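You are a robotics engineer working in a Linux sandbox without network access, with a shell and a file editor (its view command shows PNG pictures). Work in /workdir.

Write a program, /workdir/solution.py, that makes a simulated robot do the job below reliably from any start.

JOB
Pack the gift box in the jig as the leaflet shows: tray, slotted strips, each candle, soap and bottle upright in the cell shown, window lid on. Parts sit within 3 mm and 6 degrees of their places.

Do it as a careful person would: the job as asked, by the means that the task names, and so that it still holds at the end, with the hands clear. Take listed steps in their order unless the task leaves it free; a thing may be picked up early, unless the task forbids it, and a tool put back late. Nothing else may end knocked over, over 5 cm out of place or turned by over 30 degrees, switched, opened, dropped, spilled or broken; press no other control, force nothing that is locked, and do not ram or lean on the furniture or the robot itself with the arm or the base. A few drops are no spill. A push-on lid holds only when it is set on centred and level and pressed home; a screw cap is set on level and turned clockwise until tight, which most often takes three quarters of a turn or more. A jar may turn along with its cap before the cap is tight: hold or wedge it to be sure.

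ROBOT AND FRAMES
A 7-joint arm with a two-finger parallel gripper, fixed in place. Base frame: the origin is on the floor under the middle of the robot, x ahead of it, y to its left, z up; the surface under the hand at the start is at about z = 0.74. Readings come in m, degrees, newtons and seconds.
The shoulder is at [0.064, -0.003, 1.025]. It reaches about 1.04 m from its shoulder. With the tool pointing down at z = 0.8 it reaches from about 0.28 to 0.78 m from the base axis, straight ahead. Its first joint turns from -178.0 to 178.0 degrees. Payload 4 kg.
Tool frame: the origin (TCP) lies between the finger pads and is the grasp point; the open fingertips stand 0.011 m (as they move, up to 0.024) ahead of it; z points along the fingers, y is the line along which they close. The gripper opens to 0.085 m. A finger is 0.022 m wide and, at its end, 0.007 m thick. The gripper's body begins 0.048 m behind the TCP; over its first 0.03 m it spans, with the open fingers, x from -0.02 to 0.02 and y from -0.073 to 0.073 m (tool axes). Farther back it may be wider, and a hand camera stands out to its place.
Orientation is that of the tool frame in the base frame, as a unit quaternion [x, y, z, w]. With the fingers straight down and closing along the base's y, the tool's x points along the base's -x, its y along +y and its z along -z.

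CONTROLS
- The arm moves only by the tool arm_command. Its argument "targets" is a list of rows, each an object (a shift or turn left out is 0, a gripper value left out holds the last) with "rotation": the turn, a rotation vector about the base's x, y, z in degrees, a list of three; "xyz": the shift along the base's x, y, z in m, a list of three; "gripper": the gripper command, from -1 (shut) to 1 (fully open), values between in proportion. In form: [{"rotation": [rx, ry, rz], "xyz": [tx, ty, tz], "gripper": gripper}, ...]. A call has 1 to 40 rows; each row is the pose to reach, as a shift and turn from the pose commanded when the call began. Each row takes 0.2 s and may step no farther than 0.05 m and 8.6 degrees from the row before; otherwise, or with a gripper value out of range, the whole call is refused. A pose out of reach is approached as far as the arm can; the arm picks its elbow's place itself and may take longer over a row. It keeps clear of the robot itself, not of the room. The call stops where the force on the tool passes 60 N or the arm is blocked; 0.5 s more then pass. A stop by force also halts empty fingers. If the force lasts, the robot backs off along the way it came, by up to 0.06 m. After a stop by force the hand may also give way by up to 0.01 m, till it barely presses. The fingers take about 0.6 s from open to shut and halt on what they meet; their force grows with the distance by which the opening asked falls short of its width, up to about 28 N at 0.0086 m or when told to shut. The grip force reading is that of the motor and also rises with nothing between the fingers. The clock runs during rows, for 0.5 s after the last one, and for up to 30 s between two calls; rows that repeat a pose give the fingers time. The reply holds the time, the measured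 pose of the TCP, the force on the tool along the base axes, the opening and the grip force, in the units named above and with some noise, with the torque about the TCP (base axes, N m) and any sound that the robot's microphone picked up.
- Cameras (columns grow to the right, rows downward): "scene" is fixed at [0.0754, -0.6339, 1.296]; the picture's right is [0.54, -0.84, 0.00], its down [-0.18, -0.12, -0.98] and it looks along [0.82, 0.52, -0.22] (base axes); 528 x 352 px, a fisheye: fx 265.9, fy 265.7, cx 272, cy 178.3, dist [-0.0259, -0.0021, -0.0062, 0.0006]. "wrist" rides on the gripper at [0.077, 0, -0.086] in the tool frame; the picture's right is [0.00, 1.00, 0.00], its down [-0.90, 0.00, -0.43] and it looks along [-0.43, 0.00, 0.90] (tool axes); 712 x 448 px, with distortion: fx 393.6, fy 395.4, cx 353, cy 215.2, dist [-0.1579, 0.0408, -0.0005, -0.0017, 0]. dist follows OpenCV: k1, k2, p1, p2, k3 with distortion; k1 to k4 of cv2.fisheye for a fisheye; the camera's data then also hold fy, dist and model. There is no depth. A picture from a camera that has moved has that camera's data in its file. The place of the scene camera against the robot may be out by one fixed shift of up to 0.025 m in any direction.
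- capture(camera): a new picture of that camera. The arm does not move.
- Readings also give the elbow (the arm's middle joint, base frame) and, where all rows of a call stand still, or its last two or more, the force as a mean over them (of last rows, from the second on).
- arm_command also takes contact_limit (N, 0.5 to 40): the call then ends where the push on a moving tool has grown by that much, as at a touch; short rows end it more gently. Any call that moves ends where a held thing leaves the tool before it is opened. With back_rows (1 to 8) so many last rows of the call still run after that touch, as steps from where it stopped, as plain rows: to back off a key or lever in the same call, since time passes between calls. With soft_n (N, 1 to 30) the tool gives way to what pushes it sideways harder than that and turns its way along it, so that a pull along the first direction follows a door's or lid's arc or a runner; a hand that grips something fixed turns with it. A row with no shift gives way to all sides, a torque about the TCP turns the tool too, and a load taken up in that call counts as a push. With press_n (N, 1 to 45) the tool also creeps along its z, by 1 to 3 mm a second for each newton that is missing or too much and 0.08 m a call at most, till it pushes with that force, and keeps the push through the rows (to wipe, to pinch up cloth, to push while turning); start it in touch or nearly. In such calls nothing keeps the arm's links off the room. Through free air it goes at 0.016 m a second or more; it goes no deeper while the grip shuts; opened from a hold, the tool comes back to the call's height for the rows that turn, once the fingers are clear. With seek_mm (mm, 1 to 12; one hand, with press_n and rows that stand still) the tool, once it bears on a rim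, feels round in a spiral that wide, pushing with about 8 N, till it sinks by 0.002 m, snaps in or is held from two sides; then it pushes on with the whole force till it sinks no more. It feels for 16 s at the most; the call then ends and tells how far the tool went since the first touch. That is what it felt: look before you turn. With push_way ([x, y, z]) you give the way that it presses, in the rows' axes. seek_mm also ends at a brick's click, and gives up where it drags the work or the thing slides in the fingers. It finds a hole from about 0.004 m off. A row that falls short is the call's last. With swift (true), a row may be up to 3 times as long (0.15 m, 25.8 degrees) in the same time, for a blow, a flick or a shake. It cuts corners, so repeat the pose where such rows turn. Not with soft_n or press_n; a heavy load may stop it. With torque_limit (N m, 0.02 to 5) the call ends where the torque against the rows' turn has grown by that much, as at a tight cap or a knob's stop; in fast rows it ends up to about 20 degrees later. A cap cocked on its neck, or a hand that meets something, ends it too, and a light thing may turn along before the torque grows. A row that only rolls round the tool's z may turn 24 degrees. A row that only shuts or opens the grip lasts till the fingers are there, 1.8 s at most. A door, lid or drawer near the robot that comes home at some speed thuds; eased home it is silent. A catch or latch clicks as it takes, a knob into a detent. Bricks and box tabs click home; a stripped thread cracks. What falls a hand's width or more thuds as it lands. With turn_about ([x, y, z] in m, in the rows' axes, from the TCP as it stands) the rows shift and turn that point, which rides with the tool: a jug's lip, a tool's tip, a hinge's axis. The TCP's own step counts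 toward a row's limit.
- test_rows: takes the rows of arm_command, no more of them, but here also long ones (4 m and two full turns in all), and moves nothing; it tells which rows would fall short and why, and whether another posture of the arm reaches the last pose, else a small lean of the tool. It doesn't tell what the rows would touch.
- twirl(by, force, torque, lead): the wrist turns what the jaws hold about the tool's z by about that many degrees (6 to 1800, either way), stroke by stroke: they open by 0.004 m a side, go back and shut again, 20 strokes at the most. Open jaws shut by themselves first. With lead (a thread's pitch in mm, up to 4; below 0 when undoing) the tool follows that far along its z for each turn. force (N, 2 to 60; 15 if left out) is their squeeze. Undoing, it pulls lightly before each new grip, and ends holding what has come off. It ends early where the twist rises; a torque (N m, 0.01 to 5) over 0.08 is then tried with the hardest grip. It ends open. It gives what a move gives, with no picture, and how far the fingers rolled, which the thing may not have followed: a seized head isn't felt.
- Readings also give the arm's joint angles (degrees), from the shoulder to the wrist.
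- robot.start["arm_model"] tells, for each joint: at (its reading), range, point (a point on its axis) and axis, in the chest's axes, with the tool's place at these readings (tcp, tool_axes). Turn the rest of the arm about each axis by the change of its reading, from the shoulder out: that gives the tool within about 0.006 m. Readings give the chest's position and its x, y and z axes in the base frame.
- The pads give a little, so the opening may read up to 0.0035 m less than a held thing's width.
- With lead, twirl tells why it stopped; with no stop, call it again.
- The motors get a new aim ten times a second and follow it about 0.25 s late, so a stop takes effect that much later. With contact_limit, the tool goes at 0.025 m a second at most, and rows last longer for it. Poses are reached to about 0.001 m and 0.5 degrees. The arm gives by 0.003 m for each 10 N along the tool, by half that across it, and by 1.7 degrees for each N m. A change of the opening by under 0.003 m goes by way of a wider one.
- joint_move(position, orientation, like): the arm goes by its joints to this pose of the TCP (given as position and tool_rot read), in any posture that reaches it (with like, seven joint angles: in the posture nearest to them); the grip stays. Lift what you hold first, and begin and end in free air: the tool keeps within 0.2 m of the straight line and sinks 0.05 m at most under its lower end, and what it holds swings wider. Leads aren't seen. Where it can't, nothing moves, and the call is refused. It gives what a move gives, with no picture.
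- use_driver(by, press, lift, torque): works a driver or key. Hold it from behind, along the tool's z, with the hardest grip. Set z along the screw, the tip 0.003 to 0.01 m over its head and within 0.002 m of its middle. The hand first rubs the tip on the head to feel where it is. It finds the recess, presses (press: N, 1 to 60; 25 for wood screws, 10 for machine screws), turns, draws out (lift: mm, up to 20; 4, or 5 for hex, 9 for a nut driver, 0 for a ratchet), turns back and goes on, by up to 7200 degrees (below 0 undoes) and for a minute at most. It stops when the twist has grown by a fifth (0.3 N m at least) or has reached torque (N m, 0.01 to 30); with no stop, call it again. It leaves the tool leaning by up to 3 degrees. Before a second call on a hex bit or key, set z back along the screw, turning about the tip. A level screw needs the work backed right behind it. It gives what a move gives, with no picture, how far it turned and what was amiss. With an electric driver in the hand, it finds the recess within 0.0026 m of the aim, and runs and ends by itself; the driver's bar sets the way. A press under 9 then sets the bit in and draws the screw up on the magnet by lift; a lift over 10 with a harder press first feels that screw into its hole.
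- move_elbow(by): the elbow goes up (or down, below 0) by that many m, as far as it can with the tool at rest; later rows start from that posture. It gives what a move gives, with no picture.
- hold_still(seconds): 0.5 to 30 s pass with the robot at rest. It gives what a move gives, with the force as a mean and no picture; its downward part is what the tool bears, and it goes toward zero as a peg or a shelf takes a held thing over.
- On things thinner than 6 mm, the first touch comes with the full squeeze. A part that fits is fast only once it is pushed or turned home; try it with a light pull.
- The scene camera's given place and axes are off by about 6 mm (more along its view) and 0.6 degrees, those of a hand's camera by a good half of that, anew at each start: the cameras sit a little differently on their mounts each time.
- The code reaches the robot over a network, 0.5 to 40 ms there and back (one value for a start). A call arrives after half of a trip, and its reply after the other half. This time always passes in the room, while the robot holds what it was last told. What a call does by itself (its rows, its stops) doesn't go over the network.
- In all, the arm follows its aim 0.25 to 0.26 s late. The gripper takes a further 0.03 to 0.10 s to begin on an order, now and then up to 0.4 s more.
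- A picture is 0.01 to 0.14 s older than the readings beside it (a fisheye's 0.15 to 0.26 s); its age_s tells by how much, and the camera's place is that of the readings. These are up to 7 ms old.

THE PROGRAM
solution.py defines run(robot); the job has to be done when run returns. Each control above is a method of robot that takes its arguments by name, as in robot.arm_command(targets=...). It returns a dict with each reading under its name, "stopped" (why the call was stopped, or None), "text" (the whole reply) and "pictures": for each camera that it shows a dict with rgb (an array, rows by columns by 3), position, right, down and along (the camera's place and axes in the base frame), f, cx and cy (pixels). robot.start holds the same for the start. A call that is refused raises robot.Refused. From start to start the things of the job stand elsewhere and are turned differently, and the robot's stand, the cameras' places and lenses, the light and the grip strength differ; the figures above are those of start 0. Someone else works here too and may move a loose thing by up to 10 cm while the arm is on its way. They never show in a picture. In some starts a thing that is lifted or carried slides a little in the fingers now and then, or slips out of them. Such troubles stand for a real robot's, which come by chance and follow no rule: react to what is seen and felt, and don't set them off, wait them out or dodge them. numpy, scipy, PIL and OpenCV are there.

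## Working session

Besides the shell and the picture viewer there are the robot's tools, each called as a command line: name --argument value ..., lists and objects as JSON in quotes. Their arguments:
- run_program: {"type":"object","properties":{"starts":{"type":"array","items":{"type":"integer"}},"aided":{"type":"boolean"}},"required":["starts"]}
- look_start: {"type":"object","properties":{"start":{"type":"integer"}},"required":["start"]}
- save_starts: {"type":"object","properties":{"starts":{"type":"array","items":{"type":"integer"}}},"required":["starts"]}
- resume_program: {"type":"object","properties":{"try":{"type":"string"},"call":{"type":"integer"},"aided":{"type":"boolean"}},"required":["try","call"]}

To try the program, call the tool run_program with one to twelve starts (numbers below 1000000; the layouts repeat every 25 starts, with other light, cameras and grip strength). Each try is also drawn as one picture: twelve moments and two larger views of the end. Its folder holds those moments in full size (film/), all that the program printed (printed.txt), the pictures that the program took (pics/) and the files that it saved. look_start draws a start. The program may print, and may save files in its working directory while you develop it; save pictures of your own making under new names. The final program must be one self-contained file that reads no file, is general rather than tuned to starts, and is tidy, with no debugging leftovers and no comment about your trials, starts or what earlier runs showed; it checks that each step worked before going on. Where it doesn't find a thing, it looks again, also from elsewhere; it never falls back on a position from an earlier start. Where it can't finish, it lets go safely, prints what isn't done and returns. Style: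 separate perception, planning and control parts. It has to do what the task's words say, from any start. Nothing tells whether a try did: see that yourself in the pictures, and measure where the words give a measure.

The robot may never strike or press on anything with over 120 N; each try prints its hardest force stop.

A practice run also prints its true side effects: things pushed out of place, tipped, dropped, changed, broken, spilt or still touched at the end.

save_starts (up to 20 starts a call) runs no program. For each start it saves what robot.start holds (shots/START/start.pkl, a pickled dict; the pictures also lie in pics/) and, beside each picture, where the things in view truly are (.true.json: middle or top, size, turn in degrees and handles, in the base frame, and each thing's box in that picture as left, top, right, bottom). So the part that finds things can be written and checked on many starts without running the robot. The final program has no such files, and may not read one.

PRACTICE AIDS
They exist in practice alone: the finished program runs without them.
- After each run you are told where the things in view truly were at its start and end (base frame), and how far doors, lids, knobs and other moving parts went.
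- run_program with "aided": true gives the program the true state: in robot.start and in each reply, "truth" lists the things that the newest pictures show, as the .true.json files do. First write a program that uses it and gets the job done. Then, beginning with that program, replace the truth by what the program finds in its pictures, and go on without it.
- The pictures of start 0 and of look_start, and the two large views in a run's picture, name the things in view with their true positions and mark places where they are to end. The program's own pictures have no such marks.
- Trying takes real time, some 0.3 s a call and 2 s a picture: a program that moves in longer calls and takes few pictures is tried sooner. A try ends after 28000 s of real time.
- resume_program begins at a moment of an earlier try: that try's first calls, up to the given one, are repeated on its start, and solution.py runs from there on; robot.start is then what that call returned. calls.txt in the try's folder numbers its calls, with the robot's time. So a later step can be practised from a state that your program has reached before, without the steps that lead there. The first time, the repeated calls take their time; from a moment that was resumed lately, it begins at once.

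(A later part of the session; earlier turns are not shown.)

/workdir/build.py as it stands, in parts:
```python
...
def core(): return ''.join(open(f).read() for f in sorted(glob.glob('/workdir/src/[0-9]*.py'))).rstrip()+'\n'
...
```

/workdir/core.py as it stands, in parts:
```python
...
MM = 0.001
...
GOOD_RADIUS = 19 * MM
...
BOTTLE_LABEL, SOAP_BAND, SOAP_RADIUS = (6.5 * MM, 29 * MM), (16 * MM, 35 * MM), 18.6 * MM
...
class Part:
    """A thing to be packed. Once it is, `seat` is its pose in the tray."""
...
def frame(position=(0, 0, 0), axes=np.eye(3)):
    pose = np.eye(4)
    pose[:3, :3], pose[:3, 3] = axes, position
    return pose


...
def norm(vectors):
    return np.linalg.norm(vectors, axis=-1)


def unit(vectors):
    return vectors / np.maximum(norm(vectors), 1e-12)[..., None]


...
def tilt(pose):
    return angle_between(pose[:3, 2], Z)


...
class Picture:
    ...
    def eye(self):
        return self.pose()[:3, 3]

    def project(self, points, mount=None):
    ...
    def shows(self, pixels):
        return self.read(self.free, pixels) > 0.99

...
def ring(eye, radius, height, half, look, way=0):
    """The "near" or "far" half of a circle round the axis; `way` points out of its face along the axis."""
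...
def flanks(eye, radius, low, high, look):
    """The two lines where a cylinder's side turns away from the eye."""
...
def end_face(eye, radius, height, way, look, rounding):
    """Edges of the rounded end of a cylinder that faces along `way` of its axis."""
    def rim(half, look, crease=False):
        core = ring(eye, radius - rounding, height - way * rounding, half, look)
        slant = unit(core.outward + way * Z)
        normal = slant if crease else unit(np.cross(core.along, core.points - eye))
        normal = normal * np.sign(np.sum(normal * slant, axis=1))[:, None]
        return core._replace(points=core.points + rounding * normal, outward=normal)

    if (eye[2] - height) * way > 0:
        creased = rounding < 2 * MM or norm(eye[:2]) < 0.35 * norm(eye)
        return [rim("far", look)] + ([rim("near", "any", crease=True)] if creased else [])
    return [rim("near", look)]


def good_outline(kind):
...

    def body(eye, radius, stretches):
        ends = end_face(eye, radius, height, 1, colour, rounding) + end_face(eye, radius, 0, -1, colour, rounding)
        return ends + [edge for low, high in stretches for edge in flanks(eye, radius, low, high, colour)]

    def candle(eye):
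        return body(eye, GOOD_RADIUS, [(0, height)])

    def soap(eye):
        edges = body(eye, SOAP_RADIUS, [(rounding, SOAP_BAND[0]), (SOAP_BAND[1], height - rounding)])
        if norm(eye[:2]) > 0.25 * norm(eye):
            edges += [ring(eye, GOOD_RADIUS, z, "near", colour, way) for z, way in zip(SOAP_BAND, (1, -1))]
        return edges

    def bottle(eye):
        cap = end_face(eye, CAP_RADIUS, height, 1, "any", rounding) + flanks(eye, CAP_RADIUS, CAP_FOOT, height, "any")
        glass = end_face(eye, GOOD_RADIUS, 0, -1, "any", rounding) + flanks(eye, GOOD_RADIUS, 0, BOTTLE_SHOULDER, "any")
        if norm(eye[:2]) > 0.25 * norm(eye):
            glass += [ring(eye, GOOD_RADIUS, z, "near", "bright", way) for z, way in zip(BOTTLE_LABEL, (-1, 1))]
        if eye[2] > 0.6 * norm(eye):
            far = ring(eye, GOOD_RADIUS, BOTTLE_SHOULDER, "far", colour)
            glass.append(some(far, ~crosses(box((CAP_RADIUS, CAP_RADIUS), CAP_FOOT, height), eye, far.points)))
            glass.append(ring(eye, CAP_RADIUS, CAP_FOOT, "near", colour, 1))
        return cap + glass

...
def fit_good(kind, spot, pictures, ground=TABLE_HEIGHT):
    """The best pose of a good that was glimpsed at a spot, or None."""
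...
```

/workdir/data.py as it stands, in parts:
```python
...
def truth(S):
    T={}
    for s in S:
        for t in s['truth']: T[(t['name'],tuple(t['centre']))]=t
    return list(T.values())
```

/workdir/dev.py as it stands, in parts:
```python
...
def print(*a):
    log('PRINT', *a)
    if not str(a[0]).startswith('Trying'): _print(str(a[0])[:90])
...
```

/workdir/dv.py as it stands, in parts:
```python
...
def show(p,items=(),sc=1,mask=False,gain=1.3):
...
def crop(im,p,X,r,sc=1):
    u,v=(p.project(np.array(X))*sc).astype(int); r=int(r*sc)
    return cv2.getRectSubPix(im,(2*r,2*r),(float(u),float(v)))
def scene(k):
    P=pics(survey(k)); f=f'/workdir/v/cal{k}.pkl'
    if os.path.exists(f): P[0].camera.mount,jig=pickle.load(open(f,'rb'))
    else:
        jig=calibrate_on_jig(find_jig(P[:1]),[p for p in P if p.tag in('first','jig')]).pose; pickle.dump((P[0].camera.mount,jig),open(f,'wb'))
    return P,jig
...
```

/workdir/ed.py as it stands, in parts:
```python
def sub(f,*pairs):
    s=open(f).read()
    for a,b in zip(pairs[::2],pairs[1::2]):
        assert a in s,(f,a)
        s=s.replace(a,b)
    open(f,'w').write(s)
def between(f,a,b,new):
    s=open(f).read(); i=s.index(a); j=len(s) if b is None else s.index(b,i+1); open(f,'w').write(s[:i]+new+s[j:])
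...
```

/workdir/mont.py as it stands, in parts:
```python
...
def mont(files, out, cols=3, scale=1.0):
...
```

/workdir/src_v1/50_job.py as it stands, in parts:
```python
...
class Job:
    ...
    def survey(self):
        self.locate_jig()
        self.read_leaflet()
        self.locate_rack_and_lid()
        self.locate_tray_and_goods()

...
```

```bash
cd /workdir && cat dev.py dv.py ed.py lg.sh tr.sh res.py build.py data.py mock.py; cat mock2.py
```

```text
import pickle as _pk, time as _tm, traceback as _tb, re as _re, zlib as _zl
np.set_printoptions(precision=4, suppress=True, linewidth=200)
_SHOTS, _T0, _JOB, _N = [], _tm.time(), [], [0]
def ps(T): return 'None' if T is None else f'{(T[:3,3]*1000).round(1)} yaw {bearing(T[:3,0]):.2f} lean {turn_vector(T[:3,:3]@turn(Z*-bearing(T[:3,0])))[:2].round(2)}'
def pj(T): return ps(T if T is None or _JOB[0].jig is None else inverse(_JOB[0].jig) @ T)
def log(*a):
    with open('log.txt', 'a') as f: f.write(_re.sub(r'\[ +', '[', _re.sub(r'(?<=\S) +', ' ', ' '.join(map(str, a)))) + '\n')
def _stack():
    return '>'.join(f.name for f in _tb.extract_stack() if f.name in _NAMES)
_call0 = Hand._call
def _call(self, control, **k):
    r = _call0(self, control, **k); _N[0] += 1
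    if control == 'capture':
        c = dict(r['pictures']['wrist']); T = camera_pose(c) @ self.tool_in_camera
        c.update(tag=_stack(), tp=T[:3,3], tR=T[:3,:3], w=self.opening, truth=r.get('truth'), call=_N[0], mount=self.camera.mount.copy(), jig=_JOB[0].jig)
        _SHOTS.append(c); log(f'#{_N[0]} PIC {len(_SHOTS)-1} {_stack()}')
    else:
        e = ''
        if control == 'arm_command':
            row = k['targets'][-1]; want = frame(self.aim[:3,3] + row['xyz'], turn(row['rotation']) @ self.aim[:3,:3])
            e = f'n{len(k["targets"])} e{(local(want,self.pose[:3,3])*1000).round(1)} {apart(self.pose,want)[1]:.1f}'
        p = self.pose[:3,3] if _JOB[0].jig is None else local(_JOB[0].jig, self.pose[:3,3])
        log(f'#{_N[0]} t{r["time"]:.0f} {_stack()} {e} p{(p*1000).round(1)} F{(self.force@self.pose[:3,:3]).round(1)} M{(self.moment@self.pose[:3,:3]).round(2)} w{self.opening*1000:.1f}', ('STOP ' + _re.sub('the force on the tool changed by.*', 'touch', str(self.stopped)).replace('stopped in ', '')) if self.stopped else '', [l for l in r['text'].split('\n') if 'sound' in l or 'hear' in l] or '')
    return r
Hand._call = _call
_NAMES = {n for c in (Explorer, Handler, Packer, Hand) for n in vars(c)} - {'persist', '_call', 'follow', 'move', 'look', 'view_bench', 'view', 'go', 'carry_to_tray'}
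_fit0 = fit_edges
_FITS = []
def fit_edges(guess, outline, pictures, reach, slack, calibrate=False):
    f = _fit0(guess, outline, pictures, reach, slack, calibrate); _FITS.append(f); return f
def _wrap(name):
    f0 = globals()[name]
    def f(part, *a, **k):
        n = len(_FITS); r = f0(part, *a, **k)
        if not isinstance(part, Part): part = Part('tray' if 'rim' in name else 'jig', part)
        d = '' if r is None else f'moved {(local(part.pose, r[:3,3])*1000).round(1)} {turn_vector(part.pose[:3,:3].T@r[:3,:3]).round(1)}'
        if _SHOTS: _SHOTS[-1].setdefault('fits', []).append((part.kind, part.pose.copy(), r, name))
        log('   ', name, part.kind, pj(r), d, ' '.join(f'{x.support:.2f}/{x.count}' for x in _FITS[n:][-6:])); return r
    globals()[name] = f
for _n in ('refit', 'refit_held', 'refit_in_cell', 'refit_rim', 'refit_jig', 'find_part'): _wrap(_n)
_init0 = Explorer.__init__
def _init(self, robot): _JOB.append(self); self.jig = None; _init0(self, robot)
Explorer.__init__ = _init
_tinit = Trouble.__init__
def _trouble(self, *a): _tinit(self, *a); log('TROUBLE', *a, '|', _stack())
_print = print
def print(*a):
    log('PRINT', *a)
    if not str(a[0]).startswith('Trying'): _print(str(a[0])[:90])
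Trouble.__init__ = _trouble
def _state():
    j = _JOB[0]
    pk = lambda p: None if p is None else (p.kind, p.pose, p.seat, p.lost)
    return dict(bench=j.bench, jig=j.jig, pad=j.pad, plan=j.plan, layout=j.layout, tray=pk(j.tray), lid=pk(j.lid), strips=[pk(p) for p in j.strips], goods=[pk(p) for p in j.goods], mount=j.hand.camera.mount, cast=j.hand.camera.cast)
_STEP = [0]
def checkpoint(name):
    _pk.dump(dict(_state(), call=_N[0], step=_STEP[0]), open(f'state_{name}.pkl', 'wb')); log('CHECKPOINT', name, _N[0], 'real', round(_tm.time() - _T0))
def restore(job, s):
    A = lambda x: None if x is None else np.array(x)
    un = lambda p: None if p is None else Part(p[0], A(p[1]), A(p[2]), p[3])
    job.bench, job.jig, job.pad, job.plan, job.layout = A(s['bench']), A(s['jig']), A(s['pad']), A(s['plan']), s['layout']
    job.tray, job.lid, job.strips, job.goods = un(s['tray']), un(s['lid']), [un(p) for p in s['strips']], [un(p) for p in s['goods']]
    job.hand.camera.mount, job.hand.camera.cast = np.array(s['mount']), np.array(s['cast']); _STEP[0] = s['step']
_persist0 = Packer.persist
def _persist(self, step):
    r = _persist0(self, step); _STEP[0] += 1; checkpoint(f's{_STEP[0]:02d}'); return r
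Packer.persist = _persist
def go_on(job, skip=()):
    for i, (_, step) in enumerate(job.steps()):
        if i >= _STEP[0]:
            if i in skip: _STEP[0] += 1
            else: job.persist(step)
_main = run
def run(robot):
    try: _main(robot)
    except Exception: log(_tb.format_exc()); _print(_tb.format_exc()[-130:])
    finally:
        _pk.dump(_SHOTS, open('shots.pkl', 'wb'))
        if _JOB: checkpoint('end')
import build,os,pickle,time
build.write()
from core import *
import core
from data import *
np.set_printoptions(precision=4,suppress=True,linewidth=170)
def pics(S,cam=None):
    cam=cam or Camera(); out=[]
    for s in S:
        p=Picture(s,cam,frame(s['tp'],s['tR']),s['w']); p.tag=s['tag']; out.append(p)
    return out
def show(p,items=(),sc=1,mask=False,gain=1.3):
    im=cv2.resize(np.clip(p.rgb[...,::-1]*gain,0,255).astype(np.uint8),None,fx=sc,fy=sc,interpolation=cv2.INTER_CUBIC)
    if mask:
        cs,_=cv2.findContours(cv2.resize(p.free.astype(np.uint8),None,fx=sc,fy=sc,interpolation=0),cv2.RETR_LIST,cv2.CHAIN_APPROX_SIMPLE); cv2.drawContours(im,cs,-1,(255,255,0))
    for pose,outline in items:
        for e in outline(local(pose,p.eye)):
            if not len(e.points): continue
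            for u,v in p.project(place(pose,e.points)):
                if 0<=u<712 and 0<=v<448: cv2.circle(im,(int(((u+.5)*sc-.5)*16),int(((v+.5)*sc-.5)*16)),14,(0,255,255) if e.look=='bright' else (255,255,0),-1,cv2.LINE_AA,4)
    return im
def crop(im,p,X,r,sc=1):
    u,v=(p.project(np.array(X))*sc).astype(int); r=int(r*sc)
    return cv2.getRectSubPix(im,(2*r,2*r),(float(u),float(v)))
def scene(k):
    P=pics(survey(k)); f=f'/workdir/v/cal{k}.pkl'
    if os.path.exists(f): P[0].camera.mount,jig=pickle.load(open(f,'rb'))
    else:
        jig=calibrate_on_jig(find_jig(P[:1]),[p for p in P if p.tag in('first','jig')]).pose; pickle.dump((P[0].camera.mount,jig),open(f,'wb'))
    return P,jig
def ps(T): return f'{T[:3,3].round(4)} yaw {bearing(T[:3,0]):.2f} tilt {tilt(T):.2f}'
def dimfit(cases,deform,names,reach=0.002,pslack=None,prior=0.002):
    "cases: (pose,outline,pictures); deform(own,d)"
    n=len(names); N=np.eye(n)/prior**2; g=np.zeros(n); med=[]
    for pose,outline,P in cases:
        M=[(p,match_edges(p,pose,outline(local(pose,p.eye)),reach)) for p in P]; M=[(p,x) for p,x in M if x]
        if not M: continue
        def res(v):
            T=nudged(pose,v[:6]); return np.concatenate([((p.project(place(T,deform(own,v[6:])))-px)*nn).sum(1)[ok] for p,(own,px,nn,ok) in M])
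        v=np.zeros(6+n); r=res(v); J=np.column_stack([(res(v+1e-6*e)-r)/1e-6 for e in np.eye(6+n)]); w=1/(1+(r/0.8)**2)
        A=J.T@(J*w[:,None]); b=J.T@(w*r); A[:6,:6]+=np.diag(1/(pslack if pslack is not None else slack(5,5,5,3,3,3))**2); Ai=np.linalg.inv(A[:6,:6])
        N+=A[6:,6:]-A[6:,:6]@Ai@A[:6,6:]; g+=b[6:]-A[6:,:6]@Ai@b[:6]; med.append(np.median(np.abs(r)))
    C=np.linalg.inv(N); d=-C@g
    print(' '.join(f'{a} {x*1e3:+.2f}±{e*1e3:.2f}' for a,x,e in zip(names,d,np.sqrt(np.diag(C)))),'med',np.median(med).round(2)); return d
def sheet(run,idx,start=None,cols=2,sc=1.0,out='v/a.png',draw=True):
    S=load(run,start); ims=[]
    for i in idx:
        s=S[i]; cam=Camera(); cam.mount=s['mount']; p=Picture(s,cam,frame(s['tp'],s['tR']),s['w'])
        it=[(r if r is not None else g,jig_outline if k=="jig" else outline_of(k)) for k,g,r,*_ in s.get('fits',[])] if draw else []
        ims.append(lab(show(p,it),f'{i} {s["tag"]}'))
    mont(ims,out,cols,sc)
def state(run,name='end',start=None): return pickle.load(open(glob.glob(rdir(run,start)+f'/state_{name}*.pkl')[0],'rb'))
def sub(f,*pairs):
    s=open(f).read()
    for a,b in zip(pairs[::2],pairs[1::2]):
        assert a in s,(f,a)
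        s=s.replace(a,b)
    open(f,'w').write(s)
def between(f,a,b,new):
    s=open(f).read(); i=s.index(a); j=len(s) if b is None else s.index(b,i+1); open(f,'w').write(s[:i]+new+s[j:])
H,P,T,G,K,L,C,J=['/workdir/src/'+n for n in ('00_head.py','10_picture.py','20_things.py','25_goods.py','27_parts.py','30_planning.py','40_control.py','50_job.py')]
#!/bin/bash
# lg.sh RUN START FROMPATTERN N EXCLUDE
sed -n "/$3/,\$p" /workdir/runs/$1_start$2/log.txt | grep -v "${5:-ZZZ}" | grep -v 'PRINT' | sed 's/pack_[a-z]*>//; s/^#//; s/ t[0-9]* / /; s/^ *//' | cut -c1-175 | head -${4:-60}
#!/bin/bash
# troubles of a run
for d in /workdir/runs/$1_start*; do echo "== ${d##*/}: $(grep -h 'TROUBLE\|Error' $d/log.txt | grep -v 'raise ' | sed 's/TROUBLE //; s/pack_//g; s/; the commanded.*one//' | cut -c1-${2:-90} | uniq -c | sed 's/^ *//' | head -${3:-8} | tr '\n' '|')"; done
"res.py RUN START CHECKPOINTNAME body.py : body defines go(job)"
import sys,glob,pickle,numpy as np,build
run,start,name,body=sys.argv[1:5]
f=sorted(glob.glob(f'runs/{int(run):03d}_start{start}/state_{name}*.pkl'))[0]; s=pickle.load(open(f,'rb'))
def L(x):
    if isinstance(x,np.ndarray): return x.tolist()
    if isinstance(x,dict): return {k:L(v) for k,v in x.items()}
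    if isinstance(x,(list,tuple)): return [L(v) for v in x]
    return x
src=build.core()+'\n\n'+open('dev.py').read()+'\n'+open(body).read()+f'''
_STATE={L(s)!r}
class _R:
    def __init__(s,r):
        s._r=r; s.start=dict(r.arm_command(targets=[{{}}])); s.start['pictures']=r.capture(camera='wrist')['pictures']
    def __getattr__(s,n): return getattr(s._r,n)
def _main(robot):
    job=Packer(_R(robot)); restore(job,_STATE); _N[0]=_STATE['call']+2; go(job)
'''
open('solution.py','w').write(src); compile(src,'s','exec'); print('try',f.split('/')[1],'call',s['call'])
import glob,sys
def core(): return ''.join(open(f).read() for f in sorted(glob.glob('/workdir/src/[0-9]*.py'))).rstrip()+'\n'
def write():
    import os
    t=f'/workdir/core{os.getpid()}.tmp'; open(t,'w').write(core()); os.replace(t,'/workdir/core.py')
if __name__=='__main__':
    s=core(); open('/workdir/core.py','w').write(s)
    if len(sys.argv)>1:
        open('/workdir/solution.py','w').write(s+''.join('\n\n'+open(f).read() for f in sys.argv[1:] if f!='final'))
from ld import *
import os
def survey(k):
    if k==0: return load(10,25)
    if k in(3,5): return load(8,k)
    return load(9 if k<15 else 10,k)
def truth(S):
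    T={}
    for s in S:
        for t in s['truth']: T[(t['name'],tuple(t['centre']))]=t
    return list(T.values())
"kinematic mock: checks planning and code paths, with perception replaced by the surveyed poses"
import build,sys,pickle,types,time
build.write()
import core
from core import *
import dv
def world(k):
    import os
    f=f'v/world{k}.pkl'
    if not os.path.exists(f):
        P,jig=dv.scene(k); alias={'left':'lid','mid':'goods','right':'goods','side':'goods'}; tag=lambda *t:[p for p in P if alias.get(p.tag,p.tag) in t]
        W=dict(jig=jig,plan=find_plan(tag('leaf'),jig),rack=find_rack(tag('strips','lid'),jig),lid=find_lid(tag('lid','strips'),place(jig,(-.33,.15,0)),.25).pose,
               tray=find_tray(tag('goods'),place(jig,(.3,.1,0)),.3).pose,goods=[(g.kind,g.pose) for g in find_goods(tag('goods'),place(jig,(.18,-.02,0)),.45)])
        W['layout']=read_plan(tag('leaf'),W['plan']); pickle.dump(W,open(f,'wb'))
    return pickle.load(open(f,'rb'))
if __name__=='__main__':
    for k in range(25):
        W=world(k); L=local(W['jig'],W['lid'][:3,3]); o=W['lid'][:3,3]-SHOULDER
        print(k,len(W['goods']),W['layout'] is not None,W['rack'] is not None,'lid r',norm(o[:2]).round(3),'rel yaw',round(wrap(bearing(W['lid'][:3,0])-bearing(o),180)),'in jig',L.round(3),round(wrap(bearing(W['lid'][:3,0])-bearing(W['jig'][:3,0]),180)),'tilt',tilt(W['lid']).round(1),'robot',local(W['jig'],SHOULDER)[:2].round(2))
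"kinematic mock of the whole job"
from mock import *
import traceback
class R:
    class Refused(Exception): pass
    def __init__(s):
        s.T=from_polar((45,.45,1.06,0,0,0)); s.w=.085; s.t=0; s.job=None; s.start=s.rep(); s.n=0
    def rep(s):
        c=s.T@frame(LENS)
        return {'position':s.T[:3,3],'tool_rot':Rotation.from_matrix(s.T[:3,:3]).as_quat(),'gripper_width':s.w,'wrist_force':[0,0,0],'moment':[0,0,0],'joint angles':[0]*7,'stopped':None,
          'pictures':{'wrist':dict(position=c[:3,3],right=c[:3,0],down=c[:3,1],along=c[:3,2])}}
    def arm_command(s,targets,**k):
        T0=s.T; s.n+=1
        for r in targets:
            T=frame(T0[:3,3]+r['xyz'],turn(r['rotation'])@T0[:3,:3]); d,a=apart(T,s.T); assert d<=.05 and a<=8.6,(d,a)
            assert reachable(T,False),('unreach',posture(T)); s.T=T; s.t+=.2
            if 'gripper' in r: s.w=(r['gripper']+1)/2*.085 or s.width
        s.t+=.5; return s.rep()
    def joint_move(s,position,orientation,like): s.T=frame(position,Rotation.from_quat(orientation).as_matrix()); return s.rep()
    def capture(s,camera): return s.rep()
def play(k,tweak=None):
    W=world(k); r=R(); job=Packer(r); c=core
    c.Picture=lambda *a:None; c.find_jig=lambda p:W['jig']; c.calibrate_on_jig=lambda j,p:Fit(j,1,99); c.find_plan=lambda *a:W['plan']; c.read_plan=lambda *a:W['layout']
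    c.find_rack=lambda *a:W['rack']; c.find_lid=lambda *a:Fit(W['lid'],1,99); c.find_tray=lambda *a:Fit(W['tray'],1,99); c.find_goods=lambda *a:[Part(*g) for g in W['goods']]
    c.refit=lambda p,_:p.pose; c.refit_jig=lambda p,_:p; c.refit_rim=lambda p,_:p; c.refit_held=lambda p,_:p.pose; c.refit_in_cell=lambda p,_:p.pose
    c.find_part=lambda p,*a:(level(p.pose,0.752) if p.kind=='lid' else level(p.pose,0.746) if p.pose[2,3]==W['jig'][2,3] else p.pose)
    take=job.take
    def t(part,grip): r.width=grip.width; take(part,grip)
    job.take=t
    lo=job.lower_onto
    def l(goal,*a): lo(goal,*a); job.hand.go(job.carrying(goal))
    job.lower_onto=l
    rel=job.release
    def rl():
        low=place(job.hand.pose@job.in_hand,part_skin(job.held.kind))[:,2].min()
        if low<0.75: job.hand.go(raised(job.hand.aim,0.752-low))
        rel()
    job.release=rl
    if tweak: tweak(job,W,r)
    for name,step in job.steps():
        try: job.persist(step)
        except Exception as e: print(k,name,[f.name for f in traceback.extract_tb(e.__traceback__)][2:],e); return
    print(k,'ok',r.n,round(r.t))
if __name__=='__main__':
    for k in map(int,sys.argv[1:]) if sys.argv[1:] else range(25): play(k)
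```

```bash
cd /workdir && cat > t2.py <<'E'
from dv import *
nm={'green candle':'candle','pink soap':'soap','oil bottle':'bottle'}
ims=[]
for k in (2,6):
    P,jig=scene(k); P=[p for p in P if p.tag in('goods','mid','right','side')]
    TT=[t for t in truth(survey(k)) if t['name']=='pink soap']
    for t in TT[:4]:
        c=np.array(t['centre']); pose=frame(c-Z*.027)
        Q=sorted([p for p in P if p.shows(p.project(c[None])).all()],key=lambda p:norm(p.eye-c))[:2]
        for p in Q:
            im=show(p,[(pose,good_outline('soap'))],sc=4); ims.append(cv2.resize(crop(im,p,c,38,4),(260,260)))
mont(ims,'v/a.png',4,1.0)
E
python3 t2.py
```

```text
(no output)
```

View /workdir/v/a.png

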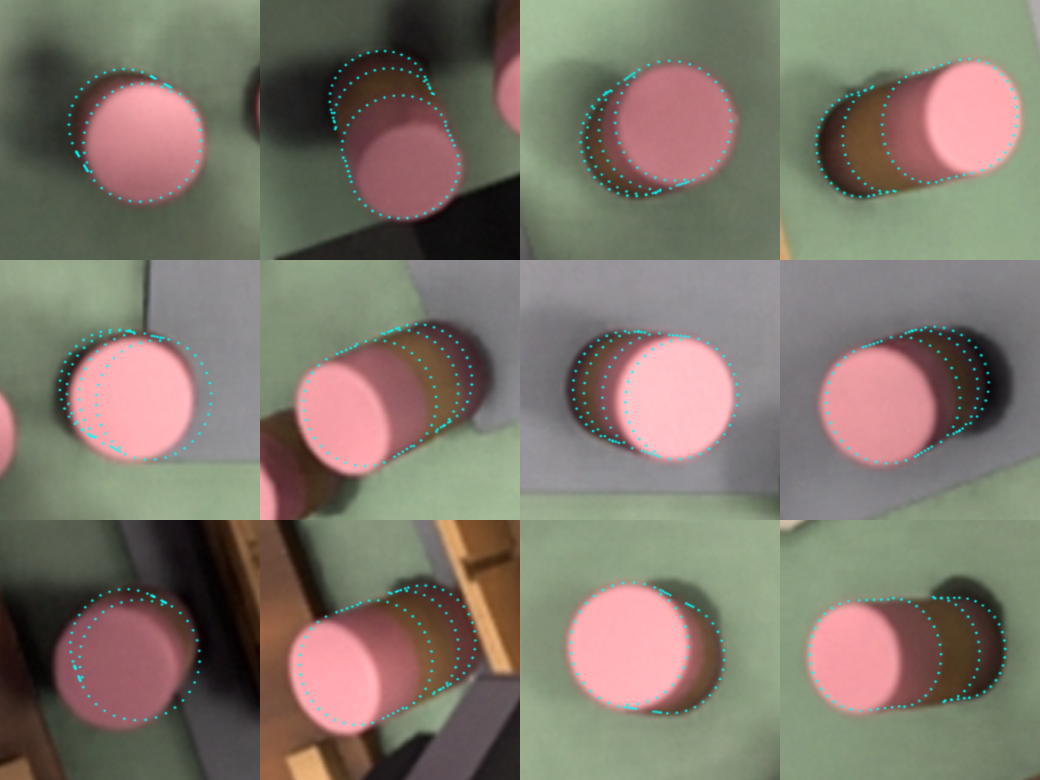

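```bash
cd /workdir && cat > t2.py <<'E'
from dv import *
import core
nm={'green candle':'candle','pink soap':'soap','oil bottle':'bottle'}
def mk(crease,bot,low,R=18.6*MM,rnd=3*MM,band=SOAP_BAND):
    def soap(eye):
        def rim(h,way,half,look,cr=False):
            c=ring(eye,R-rnd,h-way*rnd,half,look); slant=unit(c.outward+way*Z)
            n=slant if cr else unit(np.cross(c.along,c.points-eye)); n=n*np.sign(np.sum(n*slant,axis=1))[:,None]
            return c._replace(points=c.points+rnd*n,outward=n)
        E=[]
        for h,way,look in((.054,1,'soap'),(0,-1,bot)):
            if (eye[2]-h)*way>0:
                E.append(rim(h,way,'far','soap'))
                if crease or norm(eye[:2])<.35*norm(eye): E.append(rim(h,way,'near','any',True))
            else: E.append(rim(h,way,'near',look))
        E+=flanks(eye,R,rnd,band[0],bot)+flanks(eye,R,band[1],.054-rnd,'soap')
        if bot=='any': E+=flanks(eye,GOOD_RADIUS,band[0],band[1],'any')
        if norm(eye[:2])>.25*norm(eye):
            E.append(ring(eye,GOOD_RADIUS,band[1],'near','soap',-1))
            if low: E.append(ring(eye,GOOD_RADIUS,band[0],'near',low,1))
        return E
    return soap
cases=[]
for k in range(0,25,2):
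    P,jig=scene(k); P=[p for p in P if p.tag in('goods','mid','right','side')]
    for t in truth(survey(k)):
        if t['name']=='pink soap': cases.append((t,P))
g0=core.good_outline
for v in [(0,'soap','soap'),(1,'soap','soap'),(1,'any','soap'),(1,'any','any'),(1,'any',None),(0,'any','any')]:
    o=mk(*v); core.good_outline=lambda k:o; E=[]
    for t,P in cases:
        f=core.fit_good('soap',np.array(t['centre'])*(1,1,0)+Z*.778,P)
        if f: g=Part('soap',f.pose); E.append([*((g.middle-t['centre'])*1000),tilt(f.pose)-t['tilt'],t['tilt'],f.support])
    E=np.array(E); up=E[:,4]==0
    print(v,len(E),len(cases),E[up,:4].mean(0).round(2),E[up,:4].std(0).round(2),E[up,3].max().round(1),E[~up,:3].std(0).round(1),E[~up,3].round(),E[:,5].min().round(2),E[:,5].mean().round(2))
E
time python3 t2.py
```

```text
(0, 'soap', 'soap') 40 40 [-0.36  0.54 -0.65  2.96] [1.37 1.77 1.1  4.03] 17.6 [0.5 0.6 0.5] [ 1. -3. -1. -0.] 0.51 0.7
(1, 'soap', 'soap') 40 40 [-0.16  0.24 -0.52  1.79] [0.92 0.86 1.4  2.01] 9.8 [0.5 0.7 0.3] [-1. -3. -4. -1.] 0.52 0.72
(1, 'any', 'soap') 40 40 [-0.22  0.1  -0.71  0.52] [0.59 0.71 1.06 0.29] 1.5 [0.4 0.7 0.6] [-1. -5. -3. -1.] 0.75 0.83
(1, 'any', 'any') 40 40 [-0.2   0.11 -0.67  0.53] [0.61 0.71 1.14 0.28] 1.1 [0.4 0.7 0.6] [-1. -6. -3. -1.] 0.78 0.88
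(1, 'any', None) 40 40 [-0.22  0.11 -0.75  0.51] [0.6  0.71 1.06 0.29] 1.5 [0.4 0.9 0.7] [-1. -6. -3. -1.] 0.8 0.9
(0, 'any', 'any') 40 40 [-0.21  0.12 -0.39  0.59] [0.65 0.72 1.06 0.44] 2.6 [0.4 0.9 0.8] [ 1. -7. -1. -1.] 0.77 0.87
real	0m54.984s
user	0m54.732s
sys	0m0.444s
```

```bash
cd /workdir && python3 - <<'E'
from ed import *
sub(G,'''    if (eye[2] - height) * way > 0:
        creased = rounding < 2 * MM or norm(eye[:2]) < 0.35 * norm(eye)
        return [rim("far", look)] + ([rim("near", "any", crease=True)] if creased else [])
    return [rim("near", look)]
''','''    if (eye[2] - height) * way > 0:
        return [rim("far", look), rim("near", "any", crease=True)]
    return [rim("near", look)]
''')
between(G,'    def body(eye, radius, stretches):','    def bottle(eye):','''    def candle(eye):
        ends = end_face(eye, GOOD_RADIUS, height, 1, colour, rounding) + end_face(eye, GOOD_RADIUS, 0, -1, colour, rounding)
        return ends + flanks(eye, GOOD_RADIUS, 0, height, colour)

    def soap(eye):
        edges = end_face(eye, SOAP_RADIUS, height, 1, colour, rounding) + flanks(eye, SOAP_RADIUS, SOAP_BAND[1], height - rounding, colour)
        edges += end_face(eye, SOAP_RADIUS, 0, -1, "any", rounding) + flanks(eye, GOOD_RADIUS, rounding, SOAP_BAND[1], "any")
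        if norm(eye[:2]) > 0.25 * norm(eye):
            edges += [ring(eye, GOOD_RADIUS, SOAP_BAND[0], "near", "any", 1), ring(eye, GOOD_RADIUS, SOAP_BAND[1], "near", colour, -1)]
        return edges

''')
E
time python3 t.py
```

```text
0 12 11 | {'name': 'pink soap', 'centre': [0.738, -0.001, 0.759], 'size': [0.038, 0.038, 0.054], 'yaw': 179.0, 'tilt': 90, 'foot_top_z': [0.736, 0.782]} [0.0217 0.9997 0.0141]
2 12 12 | 4 12 12 | 6 12 12 | 8 12 12 | 10 12 12 | 12 12 12 | 14 12 12 | 16 12 12 | 18 12 11 | 20 12 12 | 22 12 12 | 24 12 12 | 
candle upright 44 [-0.43  0.09  0.03  0.51] [0.53 0.73 1.31 0.38] max tilt 2.0 | other [-0.14  0.16 -0.51] [0.76 0.67 0.5 ] [-2. -1. -1.  0. -1. -0. -1. -0.]
soap upright 36 [-0.13  0.04 -0.52  0.52] [0.74 0.75 1.64 0.27] max tilt 1.2 | other [-1.05  0.15 -0.45] [0.43 0.48 0.46] [-1. -3. -3. -1.]
bottle upright 38 [-0.49 -0.   -0.09  0.77] [0.66 0.81 0.73 0.45] max tilt 1.7 | other [ 0.41  0.12 -0.28] [1.54 0.13 0.07] [-2. -1.]
12 [0.1, 0.4, 0.4, 0.3, 0.4, 10.6, 1.2, 0.3, 14.3, 0.8, 0.9, 0.8]
29 soap 1 (array([0.7, 0.8, 0.1]), np.float64(0.0))
32 candle 0 (array([-0.6,  0.3, -0. ]), np.float64(0.0))
36 bottle 1 (array([ 0.3, -0.8, -0. ]), np.float64(0.0))
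39 soap 14 (array([ 0.3, -1.1,  0.9]), np.float64(13.5))
42 bottle 1 (array([-0.2, -0.1, -0. ]), np.float64(0.0))
45 soap 0 (array([-0.3,  0. ,  0.1]), np.float64(0.0))
48 candle 0 (array([-0.4,  0.2, -0. ]), np.float64(0.0))
51 bottle 1 (array([ 0.3, -0.8,  0. ]), np.float64(0.0))
52 bottle 1 None
57 bottle 0 None
60 candle 0 (array([-0.7,  0.2,  0. ]), np.float64(0.0))
63 bottle 0 (array([-0.2, -0.2,  0. ]), np.float64(0.0))
66 soap 11 (array([ 1.1, -0.2,  0.8]), np.float64(11.4))
real	1m6.726s
user	1m6.745s
sys	0m0.236s
```

```bash
cd /workdir && rm -f v/world*.pkl && python3 build.py dev.py
```

```text
(no output)
```

run_program --starts '[26,29,37]' --aided true

```text
start 26: the program ran to its end; ended at 713 s after 512 calls; force stops 0; side effects: none; picture: runs/022_start26/film.png
truly, at the start (base frame, m): kraft tray middle [0.678, -0.136, 0.766], turned -90.0 degrees; long strip middle [0.5, 0.484, 0.762], turned -88.0 degrees; long strip middle [0.533, 0.485, 0.762], turned -88.0 degrees; short strip middle [0.401, 0.481, 0.762], turned -88.0 degrees; short strip middle [0.434, 0.482, 0.762], turned -88.0 degrees; short strip middle [0.467, 0.483, 0.762], turned -88.0 degrees; green candle middle [0.429, 0.179, 0.766], turned 19.0 degrees; oil bottle middle [0.555, -0.155, 0.776], turned 165.0 degrees; pink soap middle [0.545, -0.224, 0.773], turned -89.0 degrees; green candle middle [0.484, -0.162, 0.772], turned 107.0 degrees; oil bottle middle [0.421, -0.319, 0.77], turned -131.0 degrees; pink soap middle [0.425, 0.098, 0.767], turned 98.0 degrees; green candle middle [0.373, -0.169, 0.769], turned -96.0 degrees; oil bottle middle [0.615, -0.293, 0.773], turned -20.0 degrees; pink soap middle [0.347, 0.138, 0.767], turned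 -63.0 degrees; green candle middle [0.494, -0.33, 0.766], turned 88.0 degrees
truly, at the end (base frame, m): kraft tray middle [0.58, 0.188, 0.774], turned -90.0 degrees; long strip middle [0.553, 0.187, 0.776], turned -90.0 degrees; long strip middle [0.607, 0.187, 0.776], turned -90.0 degrees; short strip middle [0.58, 0.134, 0.776], turned 180.0 degrees; short strip middle [0.58, 0.187, 0.776], turned -180.0 degrees; short strip middle [0.58, 0.24, 0.776], turned -180.0 degrees; green candle middle [0.528, 0.266, 0.784], turned 4.0 degrees; oil bottle middle [0.582, 0.267, 0.788], turned -148.0 degrees; pink soap middle [0.545, -0.224, 0.773], turned -89.0 degrees; green candle middle [0.581, 0.156, 0.784], turned -163.0 degrees; oil bottle middle [0.634, 0.161, 0.788], turned -72.0 degrees; pink soap middle [0.634, 0.107, 0.785], turned 98.0 degrees; green candle middle [0.373, -0.169, 0.769], turned -96.0 degrees; oil bottle middle [0.581, 0.108, 0.788], turned 6.0 degrees; pink soap middle [0.635, 0.267, 0.785], turned -63.0 degrees; green candle middle [0.634, 0.214, 0.784], turned 179.0 degrees
Stopped: the bottle does not stand in its cell. Not done: filling row 3, column 2; filling

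start 29: the program ran to its end; ended at 89 s after 66 calls; force stops 0; side effects: gift tray is still touched; picture: runs/022_start29/film.png
truly, at the start (base frame, m): kraft tray middle [0.708, 0.371, 0.766], turned -132.0 degrees; long strip middle [0.078, 0.639, 0.762], turned -41.0 degrees; long strip middle [0.1, 0.664, 0.762], turned -41.0 degrees; short strip middle [0.013, 0.565, 0.762], turned -41.0 degrees; short strip middle [0.035, 0.59, 0.762], turned -41.0 degrees; short strip middle [0.056, 0.615, 0.762], turned -41.0 degrees; green candle middle [0.349, 0.233, 0.769], turned 177.0 degrees; oil bottle middle [0.299, 0.288, 0.77], turned -165.0 degrees; pink soap middle [0.646, 0.016, 0.767], turned -123.0 degrees; green candle middle [0.395, 0.163, 0.772], turned -20.0 degrees; oil bottle middle [0.2, 0.289, 0.77], turned 113.0 degrees; pink soap middle [0.572, 0.492, 0.767], turned -159.0 degrees; green candle middle [0.431, 0.091, 0.77], turned -132.0 degrees; oil bottle middle [0.703, 0.148, 0.773], turned -149.0 degrees; pink soap middle [0.21, 0.392, 0.767], turned 179.0 degrees; green candle middle [0.603, -0.028, 0.766], turned -126.0 degrees
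truly, at the end (base frame, m): kraft tray middle [0.347, 0.47, 0.857], turned -45.0 degrees; long strip middle [0.078, 0.639, 0.762], turned -41.0 degrees; long strip middle [0.1, 0.664, 0.762], turned -41.0 degrees; short strip middle [0.013, 0.565, 0.762], turned -41.0 degrees; short strip middle [0.035, 0.59, 0.762], turned -41.0 degrees; short strip middle [0.056, 0.615, 0.762], turned -41.0 degrees; green candle middle [0.349, 0.233, 0.769], turned 177.0 degrees; oil bottle middle [0.299, 0.288, 0.77], turned -165.0 degrees; pink soap middle [0.646, 0.016, 0.767], turned -123.0 degrees; green candle middle [0.395, 0.163, 0.772], turned -20.0 degrees; oil bottle middle [0.2, 0.289, 0.77], turned 113.0 degrees; pink soap middle [0.572, 0.492, 0.767], turned -159.0 degrees; green candle middle [0.431, 0.091, 0.77], turned -132.0 degrees; oil bottle middle [0.704, 0.148, 0.773], turned -149.0 degrees; pink soap middle [0.21, 0.392, 0.767], turned 179.0 degrees; oil bottle middle [0.561, 0.169, 0.776], turned -153.0 degrees
Stopped: the hand cannot bring the tray to its place. Not done: putting the tray into the

start 37: the program ran to its end; ended at 247 s after 199 calls; force stops 0; side effects: gift long1 is still touched; picture: runs/022_start37/film.png
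truly, at the start (base frame, m): kraft tray middle [0.666, 0.422, 0.766], turned -43.0 degrees; long strip middle [0.1, 0.744, 0.762], turned -47.0 degrees; long strip middle [0.124, 0.766, 0.762], turned -47.0 degrees; short strip middle [0.028, 0.677, 0.762], turned -47.0 degrees; short strip middle [0.052, 0.699, 0.762], turned -47.0 degrees; short strip middle [0.076, 0.722, 0.762], turned -47.0 degrees; green candle middle [0.388, 0.321, 0.772], turned 130.0 degrees; oil bottle middle [0.655, 0.14, 0.77], turned 99.0 degrees; pink soap middle [0.584, 0.312, 0.773], turned 146.0 degrees; green candle middle [0.617, 0.088, 0.766], turned 43.0 degrees; oil bottle middle [0.233, 0.459, 0.77], turned 167.0 degrees; pink soap middle [0.705, 0.194, 0.767], turned 175.0 degrees; green candle middle [0.512, 0.209, 0.772], turned -43.0 degrees; oil bottle middle [0.303, 0.405, 0.77], turned 73.0 degrees; pink soap middle [0.462, 0.377, 0.773], turned 116.0 degrees; green candle middle [0.54, 0.273, 0.772], turned 25.0 degrees
truly, at the end (base frame, m): kraft tray middle [0.383, 0.577, 0.774], turned -45.0 degrees; long strip middle [0.099, 0.743, 0.762], turned -47.0 degrees; long strip middle [0.406, 0.593, 0.86], turned -45.0 degrees; short strip middle [0.028, 0.677, 0.762], turned -47.0 degrees; short strip middle [0.052, 0.699, 0.762], turned -47.0 degrees; short strip middle [0.076, 0.722, 0.762], turned -47.0 degrees; green candle middle [0.388, 0.321, 0.772], turned 130.0 degrees; oil bottle middle [0.655, 0.14, 0.77], turned 99.0 degrees; pink soap middle [0.534, 0.339, 0.773], turned 147.0 degrees; green candle middle [0.617, 0.088, 0.766], turned 43.0 degrees; oil bottle middle [0.233, 0.459, 0.77], turned 167.0 degrees; pink soap middle [0.705, 0.194,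 0.767], turned 175.0 degrees; green candle middle [0.512, 0.209, 0.772], turned -43.0 degrees; oil bottle middle [0.303, 0.405, 0.77], turned 73.0 degrees; pink soap middle [0.462, 0.377, 0.773], turned 116.0 degrees; green candle middle [0.54, 0.273, 0.772], turned 25.0 degrees
Stopped: the strip's first end missed its place. Not done: setting in a long strip; settin
```

```bash
cd /workdir; ./tr.sh 022 100 12; ./lg.sh 022 29 'CHECKPOINT s04' 30
```

```text
== 022_start26: 9 the bottle does not stand in its cell | good>measure_good|
== 022_start29: 1 the tray does not go in | tray>lower_onto|7 the hand cannot bring the tray to its place | tray>empty_hand>put_down>carry|
== 022_start37: 1 the strip's first end missed its place | strip>slot_in|1 a move ended early (None) | strip>square_strip>settle|1 the strip's first end missed its place | strip>slot_in|1 a move ended early (None) | strip>carry>travel|4 the strip's first end missed its place | strip>slot_in|
CHECKPOINT s04 22 real 41
23 fetch>travel n10 e[0.2 -0.6 -2.2] 0.3 p[344.7 79.8 120. ] F[-0.1 0.1 0.3] M[-0.03 -0.04 0.03] w22.5 
24 PIC 11 fetch>spot
refit tray [327.4 182.6 -9.4] yaw -87.12 lean [-2.78 0.75] moved [0.7 0.4 -1. ] [-1.2 -0.2 -0. ] 0.99/82 0.94/79 0.96/159 0.95/158
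25 fetch>take n3 e[1. 0.1 -0.4] 0.4 p[346.8 78.5 70.4] F[-0.2 0.4 0.7] M[0.01 -0.01 -0. ] w22.5 
26 fetch>take>feel n6 e[0. 0.1 -0.5] 0.4 p[345.9 78.4 42.5] F[0.2 0.3 0.8] M[0.03 -0.03 -0.01] w22.5 
27 fetch>take>grip n1 e[0.3 0.2 -0.2] 0.3 p[346.3 78.2 42.7] F[-0.1 0.5 -0.4] M[0.05 0.04 -0.07] w6.2 
28 carry>travel n25 e[0.1 -0.9 -1.5] 0.1 p[106.3 12.7 123.4] F[0.8 0.9 -0.8] M[-0.06 -0.01 0.01] w6.2 
29 PIC 12 carry
refit_held tray [-0.7 0.9 76.8] yaw 0.01 lean [-0. 0.06] moved [0.4 -0.3 0. ] [-0.1 0.1 0.1] 0.75/45 0.75/45 0.27/14 0.63/48 0.37/31
30 lower_onto n3 e[0. -0.9 0.9] 0.1 p[105.9 12.7 63.1] F[0.1 0.1 0.8] M[-0.08 0.01 0.03] w6.2 
31 lower_onto>settle n1 e[0.3 0.1 -0.6] 0.1 p[106.8 13. 64.4] F[-0.4 1.1 0.7] M[-0.02 0.02 0.01] w6.2 
32 lower_onto>feel n3 e[-0.4 0.4 -1.2] 0.3 p[107.2 12.3 53.2] F[0.1 0.8 -1.8] M[0.01 -0.11 0.04] w6.2 STOP row 3: touch 
33 lower_onto n1 e[-0.3 0.2 -0.1] 0.6 p[107. 12.3 64.1] F[0.2 -0.5 1. ] M[-0.06 0.01 0.02] w6.2 
34 lower_onto>settle n1 e[0.9 -0.4 -0.4] 0.3 p[106.4 13.5 64.4] F[-0.1 0.5 0.4] M[-0.04 0.01 -0.01] w6.2 
35 lower_onto>settle n1 e[-0.4 0. 0.2] 0.3 p[106.8 12.4 63.9] F[0.8 -0. 0.5] M[-0.04 -0.01 0. ] w6.2 
36 lower_onto>feel n2 e[0.4 1.1 -2.1] 0.4 p[107.9 13.1 54.1] F[-0.4 0.8 -0.8] M[-0.03 0.08 0.01] w6.2 STOP row 2: touch 
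37 lower_onto n1 e[0.1 0.5 -0.4] 0.4 p[109.1 12.8 64.4] F[-0.3 -0.3 0.6] M[-0.07 -0.01 -0. ] w6.2 
38 lower_onto>feel n3 e[-0.3 -0.6 -1. ] 0.6 p[108. 12.3 53. ] F[0.1 0.7 -0.6] M[0.09 -0.06 0.06] w6.2 STOP row 3: touch 
39 lower_onto n1 e[-0.6 -0.1 0.7] 0.3 p[104.9 12.1 63.3] F[-0.9 -0.8 0.2] M[-0.08 0.01 -0.01] w6.2 
40 lower_onto>settle n1 e[0.9 -0.1 -0.5] 0.4 p[104.9 13.5 64.3] F[0.6 -0.5 0.9] M[-0.06 -0.01 -0.05] w6.2 
41 lower_onto>settle n1 e[-0.9 0.5 0.2] 0.3 p[105.4 11.9 63.8] F[-1.1 1.1 0.6] M[-0.04 -0. -0.02] w6.2 
42 lower_onto>settle n1 e[0.7 -0.2 0.2] 0.6 p[104.9 13.2 63.7] F[0.2 0.5 0.4] M[-0.05 0.01 0.01] w6.2 
43 lower_onto>settle n1 e[0.8 -0.4 -0.7] 0.4 p[104.6 13.6 64.6] F[-0.1 -0.4 0.1] M[-0.05 0.01 -0.01] w6.2 
44 lower_onto>feel n3 e[-0.5 0.8 -3.6] 0.3 p[105.8 12.1 55.6] F[0.2 2.2 -0.1] M[0.06 -0.03 -0.02] w6.2 STOP row 3: touch 
45 lower_onto n1 e[-0.7 -1.5 -0. ] 0.4 p[105.3 13.8 64. ] F[-0.4 -0.3 1.1] M[-0.05 0.02 0.02] w6.2 
46 lower_onto>settle n1 e[0.2 1. 0.3] 0.4 p[107.5 14.5 63.7] F[-0.1 -0.7 -0.2] M[-0.06 0. 0.03] w6.2 
47 lower_onto>feel n2 e[0.9 -0.4 -5.1] 0.2 p[106.3 15.4 57.1] F[-0.5 0.8 -0.9] M[-0.04 0.06 0.02] w6.2 STOP row 2: touch 
48 lower_onto n1 e[-0.3 0.2 -1. ] 0.1 p[107. 10.6 65. ] F[0.1 -0.1 -0.5] M[-0.04 -0.04 -0.01] w6.2 
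49 lower_onto>settle n1 e[-0.5 -0. 0.4] 0.1 p[106.8 10.4 63.8] F[-0.6 0.3 0.4] M[-0.08 0.02 0.01] w6.2 
```

```bash
cd /workdir && ./lg.sh 022 37 'CHECKPOINT s05' 50
```

```text
CHECKPOINT s05 43 real 65
44 fetch>travel n7 e[0.5 -2.9 -0.2] 0.3 p[-272.2 -47.1 113.9] F[0.3 0.2 -0.8] M[0. -0.01 0.01] w13.6 
45 PIC 14 fetch>spot
refit long [-313.9 -48.7 -9.6] yaw -2.13 lean [-0.02 -0.09] moved [1.2 -0.1 -0. ] [0. -0. 0.] 0.99/144
46 fetch>take n3 e[-0.5 -0.7 -0.6] 0.3 p[-271.9 -49.5 67.5] F[-0.8 -0.8 -0.4] M[0. 0.01 -0. ] w13.6 
47 fetch>take>feel n6 e[-0. -0.1 0.3] 0.3 p[-271.7 -50.2 38.6] F[0.3 0.6 0. ] M[0.03 -0.02 0.01] w13.6 
48 fetch>take>grip n1 e[-0.4 0. -1.1] 0.1 p[-271.9 -50.2 39.8] F[0. -0.6 0.6] M[0.01 -0. -0. ] w2.9 
49 carry>travel n14 e[1. -0.7 -1.2] 0.5 p[43. 28. 128.1] F[-0.2 0.1 -0.4] M[-0. 0.01 0.01] w2.9 
50 PIC 15 carry
refit_held long [-3.9 28.4 79.2] yaw -0.07 lean [0.13 -0.52] moved [-4.2 -0.7 -0. ] [0.1 -0. -0.1] 0.64/28 0.83/52 0.57/26
refit_rim tray [0.7 0.9 0.1] yaw -0.03 lean [-0.13 0.05] moved [1.2 0.3 -0.1] [0. 0. -0.1] 0.96/117 0.96/117
51 slot_in n2 e[0.4 -0.9 1.3] 0.6 p[51.9 29.3 96.8] F[-0.4 0.1 -1. ] M[-0.04 -0.03 0.02] w2.9 
52 slot_in>settle n1 e[-0.6 1. -0.1] 0.4 p[51.5 27.6 98.2] F[-0.9 0.6 0.5] M[0. -0. 0.01] w2.9 
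53 slot_in>settle n1 e[0.2 -0.2 -0.6] 0.5 p[52.3 28.5 98.6] F[-0.5 0.4 0.2] M[0.01 -0.04 -0.01] w2.9 
54 slot_in>feel n3 e[-2.3 -0.3 -11.3] 0.4 p[52.5 28.7 95.6] F[-0.3 0.8 0.1] M[-0.01 0.02 0.03] w2.9 STOP row 2: touch 
55 slot_in n1 e[-1.6 -0.2 -0.4] 0.4 p[49.9 28.6 99.1] F[0.4 -0.4 -0.2] M[-0.01 0.01 -0.01] w2.9 
56 slot_in>settle n1 e[0.5 0.1 0.2] 0.3 p[51.3 28.3 98. ] F[0.3 0.1 -0.9] M[-0.03 0. 0. ] w2.9 
57 slot_in>feel n2 e[-2.3 0.1 -10.5] 0.4 p[51.3 28.3 94.8] F[0. -0.2 0.3] M[0.02 -0. 0.02] w2.9 STOP row 2: touch 
58 slot_in n1 e[1. 0.7 -1.1] 0.5 p[51.8 27.7 98.8] F[-0.3 -0.7 0. ] M[-0.01 -0.02 0.04] w2.9 
59 slot_in>settle n1 e[-0.6 0.6 1.7] 0.5 p[49.6 27.7 96.9] F[-0.4 1. -0.3] M[0.01 -0.04 0.01] w2.9 
60 slot_in>settle n1 e[-0.5 -1. -0.1] 0.5 p[49.9 29.2 98.1] F[-0.8 0.2 0.1] M[0.03 -0. 0.01] w2.9 
61 slot_in>settle n1 e[0.2 0.6 -0.3] 0.3 p[50.6 28. 98.3] F[-1.1 -0.3 -0.5] M[0.02 0.01 0.01] w2.9 
62 slot_in>feel n3 e[-2.6 -0.1 -8.8] 0.1 p[49.7 28.5 93.3] F[-0.2 0.3 -0. ] M[-0.01 -0.01 -0.03] w2.9 STOP row 3: touch 
TROUBLE the strip's first end missed its place | slot_in
63 back_off>feel n5 e[0. -0.4 -1.2] 0.0 p[50.1 28.9 134.4] F[0.2 -0.1 -0.4] M[0.04 -0.01 0.02] w2.9 
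64 square_strip>carry>travel n10 e[-0.2 1.7 3.3] 0.3 p[-270.2 -59. 118. ] F[-0.1 0.1 -0.1] M[0.02 -0. 0.02] w2.9 
65 PIC 16 square_strip>carry
refit_held long [-315.3 -57.4 69.6] yaw -2.22 lean [-0.15 -0.2 ] moved [1.9 -0.2 -0. ] [0. -0. 0.2] 0.86/55 0.86/55 0.65/45
66 square_strip n3 e[-1. -0.6 2.4] 0.2 p[-272.6 -56.5 79.1] F[-0. 0.2 -0.3] M[0.02 0.03 0.03] w2.9 
67 square_strip>feel n9 e[-3.4 -2. -7.1] 0.9 p[-272.4 -55.2 47.9] F[-0.5 1.3 -9.6] M[-0.07 -0.18 -0.01] w2.9 
68 square_strip>grip n1 e[0.4 0.1 -0.1] 0.1 p[-271.9 -55.3 47.9] F[0.6 -0.4 0.7] M[0.01 -0.01 -0.01] w7.3 
69 square_strip>settle n1 e[2.7 1.7 9.9] 0.2 p[-273.1 -57. 36.4] F[-0.1 -0.2 0.3] M[0.02 -0.01 -0.02] w7.3 
TROUBLE a move ended early (None) | square_strip>settle
70 back_off>feel n5 e[-0.5 -0.5 0. ] 0.0 p[-273.5 -56.5 76.5] F[-0.7 -0.8 -0. ] M[0.01 0.04 0.01] w7.3 
71 square_strip>carry>travel n4 e[-0.1 0.5 -0.2] 0.2 p[-271.1 -57.7 121.3] F[0.6 -0.1 -0.3] M[0.01 -0. -0.03] w7.3 
72 PIC 17 square_strip>carry
refit_held long [-316.3 -56. 73.2] yaw -2.30 lean [-0.05 0.04] moved [0. 0. 0.] [0. 0. 0.] 0.22/26 0.22/26 0.27/31
73 square_strip n3 e[0.5 0.9 -1.4] 0.1 p[-270.2 -58.2 82.4] F[-0.5 0.2 0.4] M[-0.02 0. -0.03] w7.3 
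74 square_strip>feel n9 e[0.3 0.7 -0.7] 0.2 p[-270.6 -58. 40.7] F[-0.9 0.3 0.5] M[0. -0.04 -0.01] w7.3 
75 square_strip>grip n1 e[0. 0.5 -1.4] 0.1 p[-270.7 -57.7 41.5] F[0.6 0. -0.9] M[0.02 0.02 -0.01] w7.3 
76 square_strip>settle n1 e[0.1 1. -0.2] 0.6 p[-272.7 -58.7 45.6] F[-0.4 0.5 -0. ] M[-0.02 0.04 0.01] w7.3 
77 square_strip>settle n1 e[0.1 0.6 0.6] 0.6 p[-273.4 -58.5 45.6] F[-0.2 1.1 0.3] M[0.01 -0. -0.03] w7.3 
78 square_strip>grip n1 e[-0.4 -0.3 -0.4] 0.0 p[-273.6 -58.2 46.1] F[0.5 -0.6 -1.2] M[0.02 0.03 0.03] w2.8 
79 carry>travel n14 e[2. -0.4 -1.1] 0.2 p[45.3 28. 127.9] F[0.3 0.1 0.9] M[0.02 0.03 -0.02] w2.8 
80 PIC 18 carry
refit_held long [-0.7 28.3 78.9] yaw -0.21 lean [-0.02 -0.28] moved [-3.6 -0.7 -0. ] [0.1 -0. -0.1] 0.86/55 0.86/55 0.74/34
refit_rim tray [1.3 0.7 -0. ] yaw 0.04 lean [-0.09 0.06] moved [0.6 -0.2 -0.1] [0. 0. 0.1] 0.91/126 0.91/126
81 slot_in n2 e[0.1 -1.5 -2.6] 0.3 p[53.2 29.7 100.7] F[-0.4 -0.1 0. ] M[0.01 0.05 0.01] w2.8 
82 slot_in>settle n1 e[0.7 0.1 2. ] 0.2 p[52.3 28.4 96.7] F[1.2 0.6 -0.4] M[0.01 -0.01 -0. ] w2.8 
83 slot_in>settle n1 e[-1.6 -0.8 -0.3] 0.2 p[50.8 29. 98.9] F[0.2 -0.1 1.3] M[0.02 -0.01 0.01] w2.8 
```

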